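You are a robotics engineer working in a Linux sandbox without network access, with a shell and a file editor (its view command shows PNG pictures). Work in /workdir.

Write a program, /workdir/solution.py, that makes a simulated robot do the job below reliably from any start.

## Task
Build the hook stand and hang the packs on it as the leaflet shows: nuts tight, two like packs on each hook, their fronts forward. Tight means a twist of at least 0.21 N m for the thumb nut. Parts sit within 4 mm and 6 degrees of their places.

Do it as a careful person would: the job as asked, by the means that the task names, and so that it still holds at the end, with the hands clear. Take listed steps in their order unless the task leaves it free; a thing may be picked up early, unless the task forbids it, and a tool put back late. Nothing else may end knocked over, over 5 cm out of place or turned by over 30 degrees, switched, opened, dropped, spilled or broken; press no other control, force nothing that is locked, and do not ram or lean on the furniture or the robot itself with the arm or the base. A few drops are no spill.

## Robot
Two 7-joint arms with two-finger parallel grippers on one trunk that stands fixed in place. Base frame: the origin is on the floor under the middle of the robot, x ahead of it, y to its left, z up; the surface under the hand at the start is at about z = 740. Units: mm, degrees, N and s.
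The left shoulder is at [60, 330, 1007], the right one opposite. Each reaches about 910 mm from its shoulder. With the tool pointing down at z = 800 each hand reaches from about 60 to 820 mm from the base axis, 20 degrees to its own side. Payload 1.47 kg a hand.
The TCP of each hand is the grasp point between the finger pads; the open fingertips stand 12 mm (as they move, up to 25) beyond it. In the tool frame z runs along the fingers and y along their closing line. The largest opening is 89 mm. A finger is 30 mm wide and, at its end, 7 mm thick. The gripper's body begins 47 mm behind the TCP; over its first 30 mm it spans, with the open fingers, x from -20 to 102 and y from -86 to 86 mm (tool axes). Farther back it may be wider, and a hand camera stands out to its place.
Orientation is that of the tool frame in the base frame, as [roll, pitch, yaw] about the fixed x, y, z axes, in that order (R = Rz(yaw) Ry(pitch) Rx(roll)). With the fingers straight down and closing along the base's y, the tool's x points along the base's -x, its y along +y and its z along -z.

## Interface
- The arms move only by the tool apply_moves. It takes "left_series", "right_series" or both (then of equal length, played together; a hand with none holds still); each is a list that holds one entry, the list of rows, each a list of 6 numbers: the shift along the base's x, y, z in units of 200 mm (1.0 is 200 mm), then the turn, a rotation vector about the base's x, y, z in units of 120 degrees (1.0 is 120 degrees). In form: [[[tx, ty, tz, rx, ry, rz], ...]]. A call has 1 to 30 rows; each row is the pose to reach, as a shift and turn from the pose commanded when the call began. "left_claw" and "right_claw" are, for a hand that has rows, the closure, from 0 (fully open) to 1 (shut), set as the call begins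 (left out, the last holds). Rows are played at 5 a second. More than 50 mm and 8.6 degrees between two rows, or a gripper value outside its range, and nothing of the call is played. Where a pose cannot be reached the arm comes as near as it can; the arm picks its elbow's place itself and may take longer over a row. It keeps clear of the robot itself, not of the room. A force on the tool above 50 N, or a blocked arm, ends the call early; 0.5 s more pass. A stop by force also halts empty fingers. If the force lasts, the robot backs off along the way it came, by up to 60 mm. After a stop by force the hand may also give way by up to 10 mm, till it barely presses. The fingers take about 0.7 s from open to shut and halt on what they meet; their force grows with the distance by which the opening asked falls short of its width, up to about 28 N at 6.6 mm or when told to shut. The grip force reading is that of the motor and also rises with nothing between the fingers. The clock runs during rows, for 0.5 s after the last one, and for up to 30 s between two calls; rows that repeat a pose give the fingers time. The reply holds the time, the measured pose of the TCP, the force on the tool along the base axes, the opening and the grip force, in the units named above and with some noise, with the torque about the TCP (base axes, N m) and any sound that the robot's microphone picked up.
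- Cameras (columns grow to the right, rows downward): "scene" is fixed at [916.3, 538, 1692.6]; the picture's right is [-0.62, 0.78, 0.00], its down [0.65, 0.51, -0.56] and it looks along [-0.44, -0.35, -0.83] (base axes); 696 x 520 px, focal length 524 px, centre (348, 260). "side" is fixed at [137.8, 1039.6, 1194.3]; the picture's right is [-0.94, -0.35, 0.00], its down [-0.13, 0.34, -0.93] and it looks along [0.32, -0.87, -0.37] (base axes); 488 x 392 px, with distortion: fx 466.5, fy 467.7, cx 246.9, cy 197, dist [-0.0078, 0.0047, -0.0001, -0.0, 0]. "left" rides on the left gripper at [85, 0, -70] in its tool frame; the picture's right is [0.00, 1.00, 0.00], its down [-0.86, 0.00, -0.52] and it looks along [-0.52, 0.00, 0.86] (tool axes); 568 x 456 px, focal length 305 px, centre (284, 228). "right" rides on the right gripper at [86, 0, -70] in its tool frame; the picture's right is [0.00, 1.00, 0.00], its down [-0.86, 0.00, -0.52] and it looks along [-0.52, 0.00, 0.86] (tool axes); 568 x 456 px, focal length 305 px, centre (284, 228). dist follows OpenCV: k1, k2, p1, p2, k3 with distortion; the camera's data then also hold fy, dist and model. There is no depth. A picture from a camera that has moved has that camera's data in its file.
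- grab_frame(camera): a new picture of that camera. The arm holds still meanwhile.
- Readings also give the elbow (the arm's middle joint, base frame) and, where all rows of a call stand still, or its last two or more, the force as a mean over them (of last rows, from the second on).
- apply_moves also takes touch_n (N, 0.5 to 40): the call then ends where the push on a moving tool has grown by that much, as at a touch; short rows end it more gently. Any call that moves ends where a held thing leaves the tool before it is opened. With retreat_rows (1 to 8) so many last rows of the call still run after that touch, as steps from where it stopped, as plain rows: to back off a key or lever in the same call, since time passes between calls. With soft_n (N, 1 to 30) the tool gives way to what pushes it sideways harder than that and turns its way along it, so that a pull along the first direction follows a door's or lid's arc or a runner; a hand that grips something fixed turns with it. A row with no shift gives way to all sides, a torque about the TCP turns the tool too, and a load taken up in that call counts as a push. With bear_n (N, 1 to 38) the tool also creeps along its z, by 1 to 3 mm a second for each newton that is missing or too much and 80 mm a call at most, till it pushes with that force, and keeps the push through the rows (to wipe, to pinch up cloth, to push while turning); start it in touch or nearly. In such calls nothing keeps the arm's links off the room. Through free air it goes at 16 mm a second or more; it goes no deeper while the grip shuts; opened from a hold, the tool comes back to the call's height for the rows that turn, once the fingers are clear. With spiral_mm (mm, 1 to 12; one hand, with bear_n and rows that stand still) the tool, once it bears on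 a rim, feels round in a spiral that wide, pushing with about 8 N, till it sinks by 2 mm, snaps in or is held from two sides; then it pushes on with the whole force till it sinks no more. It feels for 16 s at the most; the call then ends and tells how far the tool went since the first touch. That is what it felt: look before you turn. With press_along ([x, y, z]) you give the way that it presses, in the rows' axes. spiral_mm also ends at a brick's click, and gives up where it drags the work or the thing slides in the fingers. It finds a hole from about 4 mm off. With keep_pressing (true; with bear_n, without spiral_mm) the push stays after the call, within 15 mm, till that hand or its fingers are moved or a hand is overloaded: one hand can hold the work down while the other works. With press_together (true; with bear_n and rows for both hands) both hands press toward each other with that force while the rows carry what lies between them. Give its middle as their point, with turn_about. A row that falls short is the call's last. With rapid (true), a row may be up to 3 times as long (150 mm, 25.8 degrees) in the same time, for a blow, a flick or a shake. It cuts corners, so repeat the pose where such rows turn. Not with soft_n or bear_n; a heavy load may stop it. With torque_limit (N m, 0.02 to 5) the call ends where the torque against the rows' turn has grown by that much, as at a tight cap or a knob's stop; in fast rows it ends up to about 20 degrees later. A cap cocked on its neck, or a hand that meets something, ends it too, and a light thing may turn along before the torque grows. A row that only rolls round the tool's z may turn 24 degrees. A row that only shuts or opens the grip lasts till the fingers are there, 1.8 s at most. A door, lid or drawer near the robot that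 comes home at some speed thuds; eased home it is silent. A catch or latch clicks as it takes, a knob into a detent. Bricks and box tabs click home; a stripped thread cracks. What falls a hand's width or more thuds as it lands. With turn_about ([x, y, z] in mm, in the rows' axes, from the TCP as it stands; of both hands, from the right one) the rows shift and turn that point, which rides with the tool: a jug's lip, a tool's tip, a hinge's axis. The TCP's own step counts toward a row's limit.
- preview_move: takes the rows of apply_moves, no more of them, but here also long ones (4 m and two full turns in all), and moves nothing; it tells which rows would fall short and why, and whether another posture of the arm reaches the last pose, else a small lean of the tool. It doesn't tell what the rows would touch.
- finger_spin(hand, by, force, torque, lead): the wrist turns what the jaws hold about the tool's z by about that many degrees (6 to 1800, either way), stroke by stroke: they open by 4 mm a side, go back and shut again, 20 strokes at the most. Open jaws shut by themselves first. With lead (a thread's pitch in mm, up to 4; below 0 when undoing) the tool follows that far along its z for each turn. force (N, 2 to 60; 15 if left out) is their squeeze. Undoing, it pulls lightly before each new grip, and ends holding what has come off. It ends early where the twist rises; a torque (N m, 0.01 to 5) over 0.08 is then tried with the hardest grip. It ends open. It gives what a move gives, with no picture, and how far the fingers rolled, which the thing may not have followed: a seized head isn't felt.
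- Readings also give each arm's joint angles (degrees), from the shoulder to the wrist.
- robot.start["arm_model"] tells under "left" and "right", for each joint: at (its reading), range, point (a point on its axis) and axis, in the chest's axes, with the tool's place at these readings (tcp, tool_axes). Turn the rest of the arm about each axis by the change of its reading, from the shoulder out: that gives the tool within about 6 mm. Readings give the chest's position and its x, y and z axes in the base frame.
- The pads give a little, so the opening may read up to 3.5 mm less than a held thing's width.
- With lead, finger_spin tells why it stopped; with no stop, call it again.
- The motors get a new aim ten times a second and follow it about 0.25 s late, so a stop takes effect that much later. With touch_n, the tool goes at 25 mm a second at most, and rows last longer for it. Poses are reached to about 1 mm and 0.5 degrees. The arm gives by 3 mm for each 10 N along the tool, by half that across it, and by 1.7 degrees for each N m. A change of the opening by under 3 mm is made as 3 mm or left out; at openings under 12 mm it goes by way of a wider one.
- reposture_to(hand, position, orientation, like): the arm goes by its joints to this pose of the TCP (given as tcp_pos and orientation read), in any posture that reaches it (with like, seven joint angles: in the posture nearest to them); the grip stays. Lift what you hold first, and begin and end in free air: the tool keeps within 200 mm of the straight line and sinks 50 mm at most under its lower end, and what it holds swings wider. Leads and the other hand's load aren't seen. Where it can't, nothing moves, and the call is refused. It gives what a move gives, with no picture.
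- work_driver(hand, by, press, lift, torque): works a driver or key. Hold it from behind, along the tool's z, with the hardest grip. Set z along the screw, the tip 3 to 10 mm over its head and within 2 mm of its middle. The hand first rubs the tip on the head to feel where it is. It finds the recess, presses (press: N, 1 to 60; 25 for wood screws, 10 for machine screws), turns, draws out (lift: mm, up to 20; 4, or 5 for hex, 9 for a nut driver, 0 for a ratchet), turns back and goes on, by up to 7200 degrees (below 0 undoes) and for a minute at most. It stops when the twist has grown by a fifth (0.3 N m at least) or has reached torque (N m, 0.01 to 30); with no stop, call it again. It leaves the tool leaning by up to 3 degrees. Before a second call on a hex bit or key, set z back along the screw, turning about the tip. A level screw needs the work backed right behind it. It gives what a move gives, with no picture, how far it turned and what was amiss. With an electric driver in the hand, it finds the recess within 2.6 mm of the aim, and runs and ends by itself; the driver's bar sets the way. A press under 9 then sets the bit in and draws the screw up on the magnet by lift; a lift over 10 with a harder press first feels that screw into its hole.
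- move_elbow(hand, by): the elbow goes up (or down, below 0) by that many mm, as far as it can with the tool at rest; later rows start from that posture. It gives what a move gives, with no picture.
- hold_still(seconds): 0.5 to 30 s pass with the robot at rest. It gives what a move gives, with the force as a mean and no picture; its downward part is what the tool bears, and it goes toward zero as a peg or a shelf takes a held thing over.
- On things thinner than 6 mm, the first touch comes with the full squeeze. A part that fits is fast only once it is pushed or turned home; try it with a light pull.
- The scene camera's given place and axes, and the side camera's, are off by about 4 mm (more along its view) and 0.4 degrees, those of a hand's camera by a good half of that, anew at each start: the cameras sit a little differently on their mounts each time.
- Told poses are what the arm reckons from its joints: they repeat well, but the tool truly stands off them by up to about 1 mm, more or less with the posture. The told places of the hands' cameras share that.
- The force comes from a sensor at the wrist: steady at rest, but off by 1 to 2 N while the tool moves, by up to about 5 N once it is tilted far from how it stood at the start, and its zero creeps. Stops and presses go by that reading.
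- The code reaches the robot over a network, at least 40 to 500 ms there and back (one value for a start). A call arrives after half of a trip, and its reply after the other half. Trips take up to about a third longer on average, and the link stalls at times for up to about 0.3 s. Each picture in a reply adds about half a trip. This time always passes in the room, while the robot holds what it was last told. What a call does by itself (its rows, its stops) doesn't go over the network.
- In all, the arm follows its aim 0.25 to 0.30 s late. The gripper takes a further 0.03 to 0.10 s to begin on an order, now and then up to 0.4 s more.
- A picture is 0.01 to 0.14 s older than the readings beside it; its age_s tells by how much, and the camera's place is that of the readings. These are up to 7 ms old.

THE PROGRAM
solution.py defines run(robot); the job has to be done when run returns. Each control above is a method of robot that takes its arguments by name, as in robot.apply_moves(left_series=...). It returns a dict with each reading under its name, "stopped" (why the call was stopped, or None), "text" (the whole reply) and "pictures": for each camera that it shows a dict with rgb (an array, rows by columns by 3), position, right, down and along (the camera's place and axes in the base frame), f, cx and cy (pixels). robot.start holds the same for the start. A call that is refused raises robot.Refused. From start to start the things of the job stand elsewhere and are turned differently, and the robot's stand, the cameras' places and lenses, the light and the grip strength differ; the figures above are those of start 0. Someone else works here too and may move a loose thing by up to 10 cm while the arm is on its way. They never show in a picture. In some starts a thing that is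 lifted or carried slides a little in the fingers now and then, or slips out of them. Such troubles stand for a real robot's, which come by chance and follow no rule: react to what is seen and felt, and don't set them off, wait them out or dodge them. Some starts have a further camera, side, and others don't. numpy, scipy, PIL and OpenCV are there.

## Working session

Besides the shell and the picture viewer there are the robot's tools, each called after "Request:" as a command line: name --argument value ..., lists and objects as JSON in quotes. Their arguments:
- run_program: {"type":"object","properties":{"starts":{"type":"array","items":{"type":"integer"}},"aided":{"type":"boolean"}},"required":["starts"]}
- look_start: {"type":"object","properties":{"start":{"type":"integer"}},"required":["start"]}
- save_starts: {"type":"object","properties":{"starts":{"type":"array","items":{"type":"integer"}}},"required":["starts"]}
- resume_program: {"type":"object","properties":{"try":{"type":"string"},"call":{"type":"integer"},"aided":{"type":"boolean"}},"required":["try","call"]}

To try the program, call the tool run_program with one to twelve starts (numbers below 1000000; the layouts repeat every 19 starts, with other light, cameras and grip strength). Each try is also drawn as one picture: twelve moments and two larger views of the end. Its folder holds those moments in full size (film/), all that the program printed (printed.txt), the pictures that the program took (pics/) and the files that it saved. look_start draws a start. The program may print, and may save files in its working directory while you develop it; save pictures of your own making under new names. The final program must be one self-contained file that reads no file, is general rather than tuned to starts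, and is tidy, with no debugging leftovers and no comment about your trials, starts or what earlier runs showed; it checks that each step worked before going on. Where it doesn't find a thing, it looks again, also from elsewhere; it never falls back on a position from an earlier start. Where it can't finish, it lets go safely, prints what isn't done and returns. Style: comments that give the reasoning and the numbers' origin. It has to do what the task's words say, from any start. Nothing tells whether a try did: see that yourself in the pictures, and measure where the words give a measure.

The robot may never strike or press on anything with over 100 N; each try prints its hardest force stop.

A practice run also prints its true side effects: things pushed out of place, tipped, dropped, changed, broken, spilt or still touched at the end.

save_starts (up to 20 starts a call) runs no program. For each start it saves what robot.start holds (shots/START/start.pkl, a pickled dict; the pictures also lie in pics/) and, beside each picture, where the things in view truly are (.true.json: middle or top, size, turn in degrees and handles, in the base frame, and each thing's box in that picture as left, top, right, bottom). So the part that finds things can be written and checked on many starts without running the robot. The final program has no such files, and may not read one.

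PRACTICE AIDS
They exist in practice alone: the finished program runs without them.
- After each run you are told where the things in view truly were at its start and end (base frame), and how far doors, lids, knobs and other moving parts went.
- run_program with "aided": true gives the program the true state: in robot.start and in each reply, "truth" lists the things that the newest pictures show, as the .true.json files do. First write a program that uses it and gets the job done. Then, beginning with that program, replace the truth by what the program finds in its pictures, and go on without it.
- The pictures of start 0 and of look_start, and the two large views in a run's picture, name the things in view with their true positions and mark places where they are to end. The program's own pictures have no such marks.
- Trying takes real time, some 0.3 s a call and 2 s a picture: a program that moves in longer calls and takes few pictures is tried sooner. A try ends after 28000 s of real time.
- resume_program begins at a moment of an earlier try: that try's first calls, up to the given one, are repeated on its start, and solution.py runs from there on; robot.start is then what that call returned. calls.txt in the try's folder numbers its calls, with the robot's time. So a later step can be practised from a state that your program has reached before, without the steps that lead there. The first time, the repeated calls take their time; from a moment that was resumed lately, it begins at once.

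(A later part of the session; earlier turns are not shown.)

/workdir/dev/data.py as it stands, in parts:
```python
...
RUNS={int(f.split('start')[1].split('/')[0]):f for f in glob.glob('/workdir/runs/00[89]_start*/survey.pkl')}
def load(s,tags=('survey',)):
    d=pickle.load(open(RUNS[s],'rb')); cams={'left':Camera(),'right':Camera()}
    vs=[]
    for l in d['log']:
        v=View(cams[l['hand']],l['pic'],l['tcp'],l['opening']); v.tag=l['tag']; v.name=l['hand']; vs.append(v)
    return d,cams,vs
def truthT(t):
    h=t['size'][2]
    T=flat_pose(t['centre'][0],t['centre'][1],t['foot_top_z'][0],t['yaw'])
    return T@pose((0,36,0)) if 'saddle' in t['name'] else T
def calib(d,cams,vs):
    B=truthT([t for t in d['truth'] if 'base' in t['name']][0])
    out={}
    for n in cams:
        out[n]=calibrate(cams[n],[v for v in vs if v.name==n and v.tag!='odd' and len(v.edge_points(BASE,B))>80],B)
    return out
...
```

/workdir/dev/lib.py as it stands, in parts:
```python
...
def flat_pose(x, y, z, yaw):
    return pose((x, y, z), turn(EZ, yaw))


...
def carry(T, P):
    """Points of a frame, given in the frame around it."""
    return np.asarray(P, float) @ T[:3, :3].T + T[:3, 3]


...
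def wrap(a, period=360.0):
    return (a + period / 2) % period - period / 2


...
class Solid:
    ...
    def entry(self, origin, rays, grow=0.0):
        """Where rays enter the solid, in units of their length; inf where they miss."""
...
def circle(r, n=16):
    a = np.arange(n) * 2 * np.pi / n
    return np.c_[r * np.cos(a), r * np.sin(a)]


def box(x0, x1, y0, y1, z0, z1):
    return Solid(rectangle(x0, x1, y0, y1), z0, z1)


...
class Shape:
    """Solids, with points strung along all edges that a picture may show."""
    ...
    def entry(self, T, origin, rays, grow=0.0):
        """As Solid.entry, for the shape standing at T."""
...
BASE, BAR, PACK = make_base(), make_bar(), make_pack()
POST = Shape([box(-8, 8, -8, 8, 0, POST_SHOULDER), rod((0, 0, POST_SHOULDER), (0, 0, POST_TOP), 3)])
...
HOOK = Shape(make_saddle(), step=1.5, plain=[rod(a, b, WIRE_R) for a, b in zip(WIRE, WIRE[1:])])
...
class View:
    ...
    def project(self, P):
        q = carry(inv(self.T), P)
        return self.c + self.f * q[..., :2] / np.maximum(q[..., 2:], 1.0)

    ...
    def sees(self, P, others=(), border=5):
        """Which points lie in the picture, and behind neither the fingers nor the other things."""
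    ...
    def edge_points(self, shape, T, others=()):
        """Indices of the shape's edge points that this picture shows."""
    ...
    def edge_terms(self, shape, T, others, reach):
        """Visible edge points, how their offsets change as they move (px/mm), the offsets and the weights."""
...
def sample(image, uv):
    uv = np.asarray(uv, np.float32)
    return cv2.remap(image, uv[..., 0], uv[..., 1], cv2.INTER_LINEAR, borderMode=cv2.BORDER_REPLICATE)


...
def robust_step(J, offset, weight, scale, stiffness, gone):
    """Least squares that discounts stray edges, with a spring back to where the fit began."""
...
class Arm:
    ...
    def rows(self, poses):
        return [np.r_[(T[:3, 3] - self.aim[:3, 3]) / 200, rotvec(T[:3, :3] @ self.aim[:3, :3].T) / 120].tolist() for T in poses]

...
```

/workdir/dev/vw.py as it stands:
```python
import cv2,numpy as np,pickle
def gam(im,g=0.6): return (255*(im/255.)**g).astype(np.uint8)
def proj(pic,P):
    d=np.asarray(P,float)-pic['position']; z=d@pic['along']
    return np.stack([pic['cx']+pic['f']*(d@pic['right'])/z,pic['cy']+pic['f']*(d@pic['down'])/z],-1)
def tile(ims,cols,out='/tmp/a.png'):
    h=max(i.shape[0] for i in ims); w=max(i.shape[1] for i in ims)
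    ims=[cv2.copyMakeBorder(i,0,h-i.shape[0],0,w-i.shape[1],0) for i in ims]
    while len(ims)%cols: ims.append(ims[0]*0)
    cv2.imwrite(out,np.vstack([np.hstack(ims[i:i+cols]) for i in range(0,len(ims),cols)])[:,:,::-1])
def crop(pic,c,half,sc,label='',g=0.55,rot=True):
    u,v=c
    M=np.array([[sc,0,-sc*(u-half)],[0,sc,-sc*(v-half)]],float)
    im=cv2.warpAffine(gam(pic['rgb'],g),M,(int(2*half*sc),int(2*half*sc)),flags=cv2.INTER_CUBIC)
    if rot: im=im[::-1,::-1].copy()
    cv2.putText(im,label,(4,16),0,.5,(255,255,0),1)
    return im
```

View /tmp/a.png

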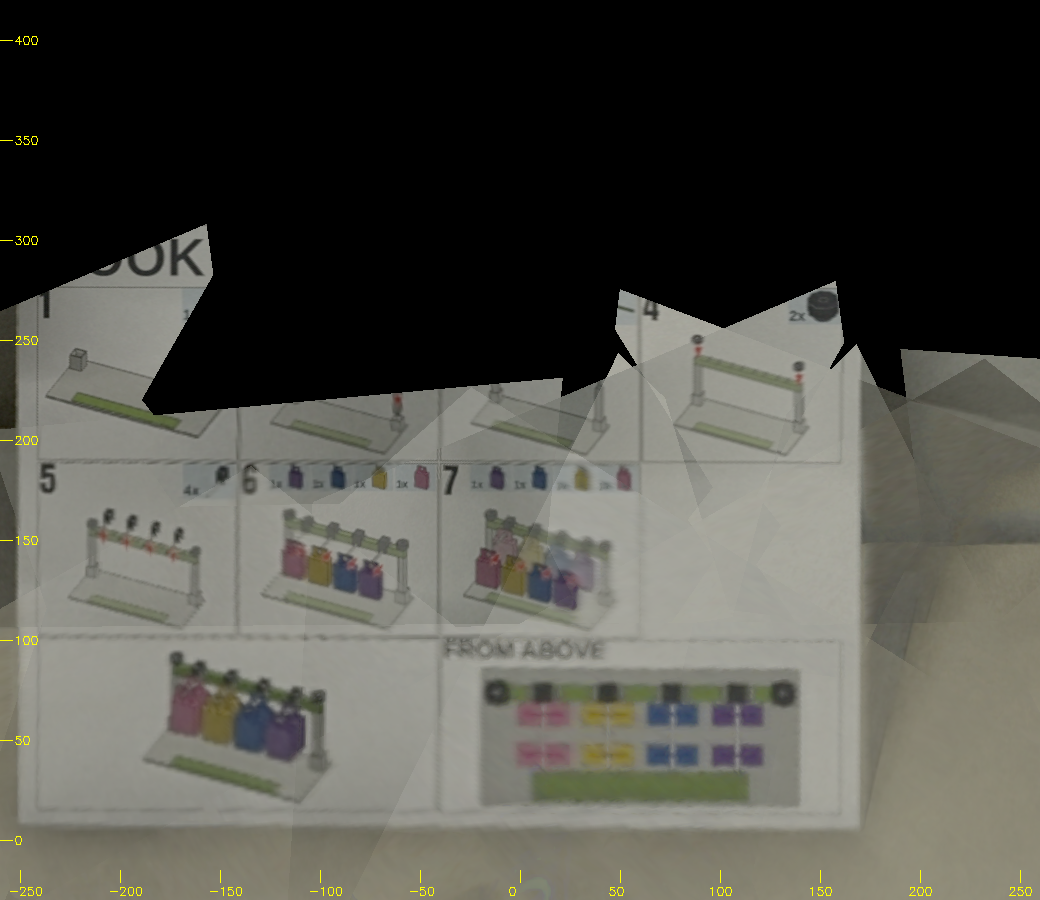

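```bash
cd /workdir && cat >> dev/data.py <<'E'
def overlay(v,items,half=None,c=None,sc=2,label='',g=.6):
    im=gam(v.rgb,g); H,W=im.shape[:2]
    if half is None: M=np.array([[sc,0,(sc-1)/2],[0,sc,(sc-1)/2]],float); size=(int(W*sc),int(H*sc))
    else:
        u=v.project(np.asarray(c,float)); M=np.array([[sc,0,-sc*(u[0]-half)],[0,sc,-sc*(u[1]-half)]],float); size=(int(2*half*sc),)*2
    im=cv2.warpAffine(im,M,size,flags=cv2.INTER_CUBIC)
    for shape,T in items:
        i=v.edge_points(shape,T)
        for p in v.project(carry(T,shape.P[i]))@M[:,:2].T+M[:,2]:
            cv2.circle(im,(int(round(p[0]*16)),int(round(p[1]*16))),10,(255,0,0),-1,cv2.LINE_AA,4)
    cv2.putText(im,label,(4,16),0,.5,(255,255,0),1)
    return im
def dims(make,x0,T,vs,free=None,reaches=(8,6,4,3,2,2)):
    x=np.array(x0,float)
    for reach in reaches:
        S=make(x); rows=[];off=[];W=[]
        alt=[make(x+1e-3*e) for e in np.eye(len(x))]
        for v in vs:
            i=v.edge_points(S,T)
            if len(i)<4: continue
            P,rate,o,w=v.edge_terms(S,T,(),reach)
            rows.append(np.array([((a.P[i]-S.P[i])@T[:3,:3].T*rate).sum(1)/1e-3 if len(a.P)==len(S.P) else 0*o for a in alt]).T); off.append(o); W.append(w)
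        x+=robust_step(np.vstack(rows),np.concatenate(off),np.concatenate(W),reach/4,np.full(len(x),.3),np.zeros(len(x)))
    return x
E
cat > /tmp/t.py <<'E'
import sys; sys.path.insert(0,'/workdir/dev')
from data import *
def make(x):
    x0,x1,y0,y1,ry0,ry1,rx0,rx1,rz,hw,hz=x
    s=[box(x0,x1,y0,y1,0,8),box(rx0,rx1,ry0,ry1,8,rz)]
    for c in(-35,35): s.append(box(c-hw,c+hw,-hw,hw,8,hz))
    return Shape(s,step=3.1)
for s in (0,4,13,9):
    d,c,vs=load(s); calib(d,c,vs)
    ps=[t['centre'] for t in d['truth'] if 'post' in t['name']]; m=np.mean(ps,0)
    T=flat_pose(m[0],m[1],740,-90); use=[v for v in vs if v.name=='left']
    x=dims(make,(-68,148,-265,30,-147,-133,-55,135,30,13,30),T,use,reaches=(10,8,6,5,4,3,2,2)); print(s,x.round(1))
    if s==0: tile([overlay(v,[(make(x),T)],150,carry(T,(40,-110,10)),2.4) for v in use[2:8]],3)
E
python3 /tmp/t.py 2>&1 | grep -v -i warn
```

```text
0 [ -68.4  147.6 -259.9   29.9 -142.3 -127.5  -58.   137.5   35.7   11.1
   37.4]
4 [ -68.6  147.2 -260.    29.7 -142.6 -127.7  -58.4  137.3   36.    15.
   36.5]
13 [ -67.5  148.3 -260.6   29.5 -142.7 -127.7  -57.6  138.    36.    15.1
   36.3]
9 [ -66.5  148.9 -259.9   29.4 -142.6 -127.6  -56.8  138.9   34.8   14.9
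   34.3]
```

View /tmp/a.png

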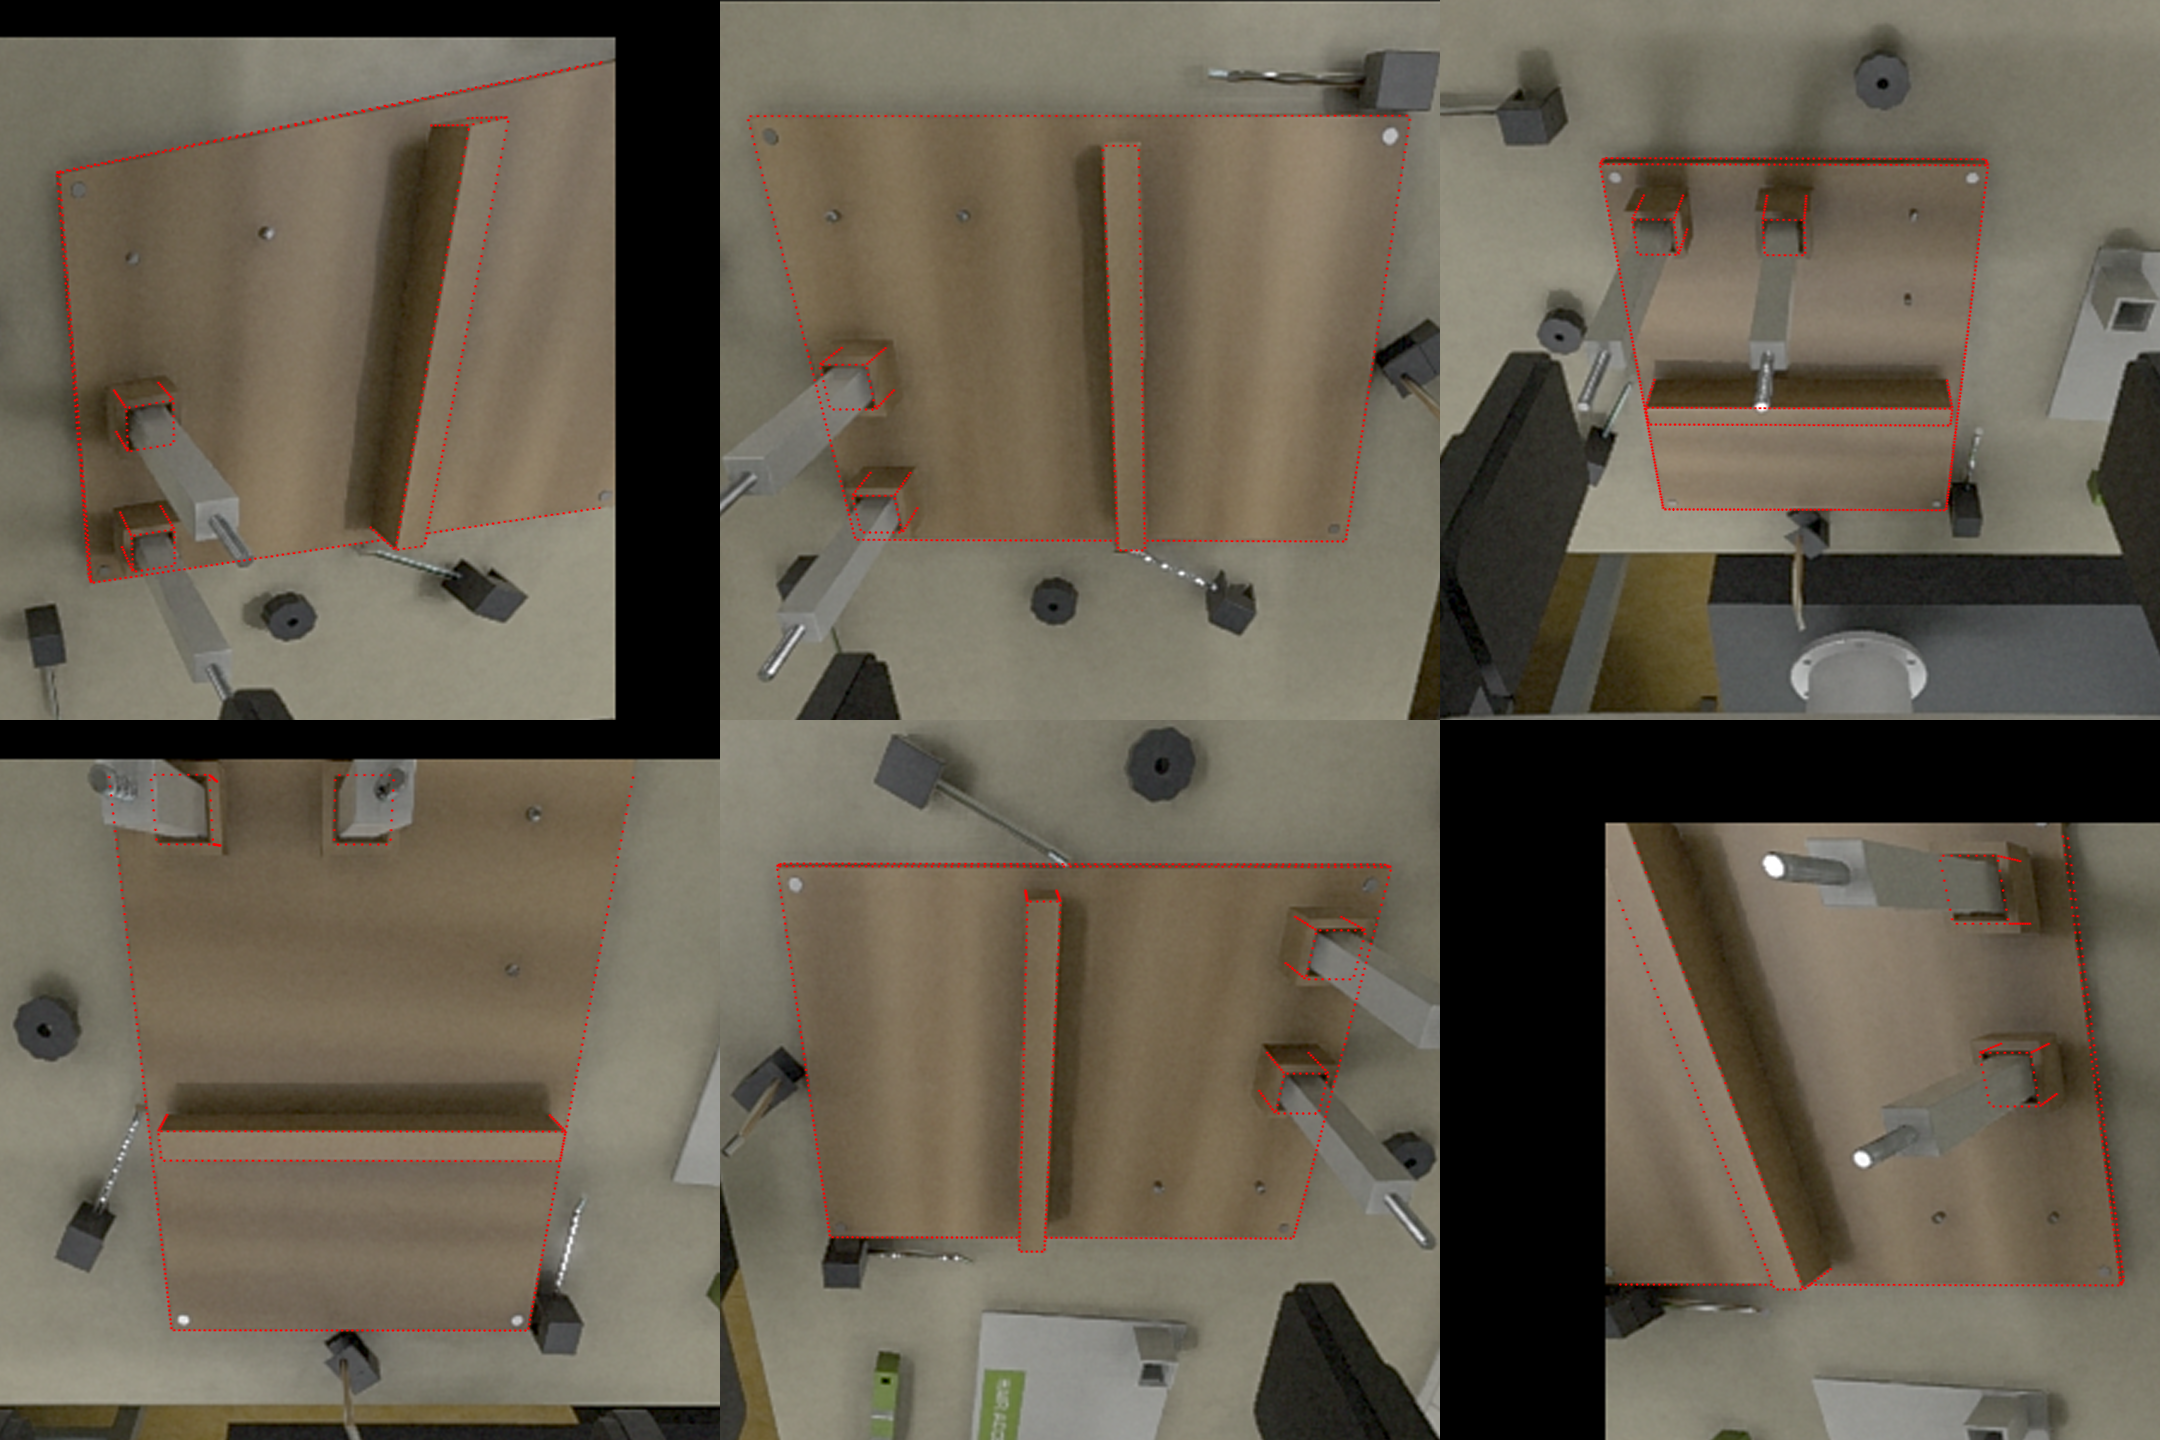

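```bash
cd /workdir && cat > /tmp/t.py <<'E'
import sys; sys.path.insert(0,'/workdir/dev')
from data import *
rng=np.random.default_rng(0)
S={}
COL={'hair tie':'pink','hair clip':'yellow','shower':'blue','hair net':'purple'}
for s in sorted(RUNS):
    d,c,vs=load(s); r=calib(d,c,vs); B=r['left'][0]
    pickle.dump({n:c[n].mount for n in c},open(f'/workdir/dev/mount{s}.pkl','wb'))
    m=np.mean([t['centre'] for t in d['truth'] if 'post' in t['name']],0); BD=flat_pose(m[0],m[1],740,-90)
    things=[(PACK if 'pack' in t['name'] else HOOK if 'saddle' in t['name'] else BAR if 'cross' in t['name'] else POST if 'post' in t['name'] else BASE,truthT(t),t) for t in d['truth']]
    for n in c:
        V=[v for v in vs if v.name==n and v.tag=='survey']
        ims=[cv2.GaussianBlur(v.rgb.astype(np.float32),(0,0),.8) for v in V]
        white=np.median(np.concatenate([im[:260:4,::4].reshape(-1,3) for im in ims]),0)
        # table colour
        P=np.c_[rng.uniform(400,700,400),rng.uniform(-500,500,400),np.full(400,740)]
        tab=np.concatenate([sample(im,v.project(P[v.sees(P)])[None])[0] for v,im in zip(V,ims) if v.sees(P).any()])
        l=np.log(tab+3); ch=np.median(l-l[:,1:2],0); w=np.exp(ch+np.median(l[:,1]))
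        print(s,n,white.round(),w.round(),end=' | ')
        def add(name,shape,T,Q,me=None):
            P=carry(T,Q)
            for v,im in zip(V,ims):
                ok=v.sees(P,[(a,b) for a,b,t in things if t is not me and not(t['tilt'])])&(shape.entry(T,v.origin,P-v.origin,-.1)>=1)
                if ok.any(): S.setdefault(name,[]).append(np.log((sample(im,v.project(P[ok])[None])[0]+3)/w))
        U=lambda *r,k=30: np.stack([rng.uniform(a,b,k) for a,b in r],1)
        for shape,T,t in things:
            if t['tilt']: continue
            if shape is PACK:
                k=[v for a,v in COL.items() if a in t['name']][0]
                add(k,shape,T,np.vstack([U((-22,22),(4,8),(70,70),k=10),U((26,26),(-7,7),(6,64),k=10),U((-26,-26),(-7,7),(6,64),k=10)]),t)
                add('label',shape,T,U((-12,12),(11,11),(45,55),k=5),t)
            if shape is HOOK: add('dark',shape,T,np.vstack([U((-6,6),(-7,7),(32,32),k=10),U((-6,6),(11.5,11.5),(5,27),k=10),U((10,10),(-7,7),(23,28),k=10)]),t)
            if shape is BAR: add('green',shape,T,np.vstack([U((120,138),(-4,4),(20,20),k=10),U((-130,130),(8,8),(4,16),k=10),U((-130,130),(-8,-8),(4,16),k=10)]),t)
            if shape is POST: add('post',shape,T,np.vstack([U((-4,4),(y,y),(45,120),k=5) for y in (-8,8)]+[U((y,y),(-4,4),(45,120),k=5) for y in (-8,8)]),t)
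            if shape is BASE: add('base',shape,T,U((-120,120),(-25,60),(7,7)),t); add('greenlabel',shape,T,U((-100,100),(-62,-59),(7,7)),t)
        add('wood',BASE,BD,np.vstack([U((-60,140),(-250,-170),(8,8)),U((-60,140),(-100,-40),(8,8))]))
        add('table',BASE,np.eye(4),U((400,700),(-500,-200),(740,740)))
    print()
for k,v in S.items():
    v=np.concatenate(v); a,b=v[:,0]-v[:,1],v[:,2]-v[:,1]; L=v.mean(1); h=np.degrees(np.arctan2(b,a)); md=np.degrees(np.arctan2(np.median(b),np.median(a))); h=md+wrap(h-md)
    pc=lambda x:np.percentile(x,(3,15,50,85,97)).round(2)
    print(f'{k:10s} r',pc(a),'b',pc(b),'L',pc(L),'hue',pc(h).round(),'sat',pc(np.hypot(a,b)))
E
python3 /tmp/t.py 2>&1 | grep -v -i warn
```

```text
0 left [75. 70. 55.] [81. 78. 62.] | 0 right [80. 76. 61.] [95. 90. 72.] | 
1 left [69. 63. 46.] [79. 76. 58.] | 1 right [67. 63. 48.] [75. 71. 55.] | 
2 left [78. 75. 60.] [89. 89. 74.] | 2 right [86. 86. 72.] [95. 95. 80.] | 
3 left [60. 51. 38.] [66. 59. 46.] | 3 right [73. 73. 61.] [74. 73. 61.] | 
4 left [79. 72. 56.] [101.  98.  83.] | 4 right [87. 84. 71.] [103. 100.  85.] | 
6 left [64. 60. 50.] [75. 72. 62.] | 6 right [72. 72. 63.] [79. 78. 68.] | 
8 left [80. 78. 62.] [90. 89. 74.] | 8 right [97. 90. 72.] [103.  96.  77.] | 
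9 left [74. 65. 48.] [90. 83. 66.] | 9 right [88. 80. 64.] [93. 84. 68.] | 
12 left [78. 72. 54.] [95. 95. 79.] | 12 right [80. 76. 60.] [90. 87. 68.] | 
13 left [87. 82. 64.] [96. 94. 77.] | 13 right [93. 86. 69.] [106.  98.  78.] | 
14 left [75. 71. 56.] [83. 82. 66.] | 14 right [84. 82. 67.] [92. 90. 73.] | 
16 left [82. 74. 57.] [91. 85. 68.] | 16 right [79. 78. 66.] [82. 81. 68.] | 
17 left [73. 67. 51.] [81. 77. 61.] | 17 right [76. 73. 58.] [85. 81. 64.] | 
18 left [88. 77. 58.] [106.  96.  76.] | 18 right [91. 89. 73.] [102.  99.  81.] | 
base       r [-0.06 -0.05 -0.05 -0.04 -0.04] b [0.15 0.16 0.17 0.17 0.18] L [0.17 0.26 0.37 0.46 0.53] hue [103. 104. 106. 108. 110.] sat [0.16 0.16 0.17 0.18 0.19]
greenlabel r [-0.31 -0.29 -0.27 -0.23 -0.18] b [-0.96 -0.88 -0.71 -0.43 -0.2 ] L [-0.55 -0.42 -0.29 -0.11  0.08] hue [-132. -118. -111. -108. -107.] sat [0.27 0.49 0.76 0.93 1.  ]
post       r [-0.05 -0.04 -0.02  0.02  0.05] b [-0.03  0.01  0.09  0.14  0.16] L [-0.47 -0.33 -0.08  0.14  0.26] hue [-36.  55. 103. 117. 152.] sat [0.01 0.03 0.09 0.14 0.16]
green      r [-0.29 -0.27 -0.23 -0.14 -0.08] b [-1.   -0.8  -0.56 -0.24 -0.07] L [-1.33 -1.03 -0.37 -0.13  0.17] hue [-150. -122. -113. -106. -104.] sat [0.13 0.27 0.6  0.83 1.03]
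dark       r [-0.11 -0.08 -0.04  0.09  0.18] b [-0.2  -0.07  0.11  0.23  0.26] L [-2.07 -1.55 -1.11 -0.71 -0.41] hue [-56. -20. 106. 131. 269.] sat [0.02 0.05 0.18 0.25 0.28]
pink       r [0.18 0.35 0.58 0.68 0.75] b [0.13 0.23 0.43 0.54 0.58] L [-0.94 -0.62 -0.33 -0.09  0.05] hue [26. 32. 37. 40. 45.] sat [0.24 0.42 0.72 0.87 0.95]
label      r [-0.11 -0.08  0.01  0.07  0.13] b [-0.1  -0.05  0.16  0.24  0.29] L [-0.45 -0.28 -0.1   0.14  0.27] hue [-86. -41.  85. 115. 250.] sat [0.02 0.06 0.18 0.26 0.32]
yellow     r [0.04 0.09 0.12 0.14 0.16] b [-1.82 -1.52 -1.09 -0.48 -0.17] L [-1.08 -0.84 -0.51 -0.2   0.02] hue [-86. -85. -83. -79. -74.] sat [0.18 0.49 1.1  1.53 1.82]
blue       r [-0.81 -0.65 -0.39 -0.14 -0.04] b [0.18 0.4  0.7  0.86 0.94] L [-1.32 -1.04 -0.73 -0.38 -0.13] hue [103. 109. 119. 127. 132.] sat [0.19 0.42 0.81 1.08 1.23]
purple     r [0.03 0.11 0.28 0.39 0.47] b [0.17 0.4  0.8  1.03 1.17] L [-1.27 -0.98 -0.68 -0.36 -0.15] hue [65. 68. 71. 75. 81.] sat [0.17 0.42 0.86 1.1  1.26]
wood       r [0.11 0.13 0.17 0.19 0.21] b [-0.27 -0.23 -0.18 -0.07 -0.01] L [-0.7  -0.45 -0.26 -0.09  0.02] hue [-55. -52. -47. -29.  -7.] sat [0.12 0.16 0.25 0.3  0.34]
table      r [-0.01 -0.01  0.    0.01  0.02] b [-0.04 -0.02  0.    0.03  0.05] L [-0.48 -0.19  0.01  0.16  0.25] hue [-106.  -76.   58.  110.  220.] sat [0.   0.01 0.02 0.04 0.07]
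```

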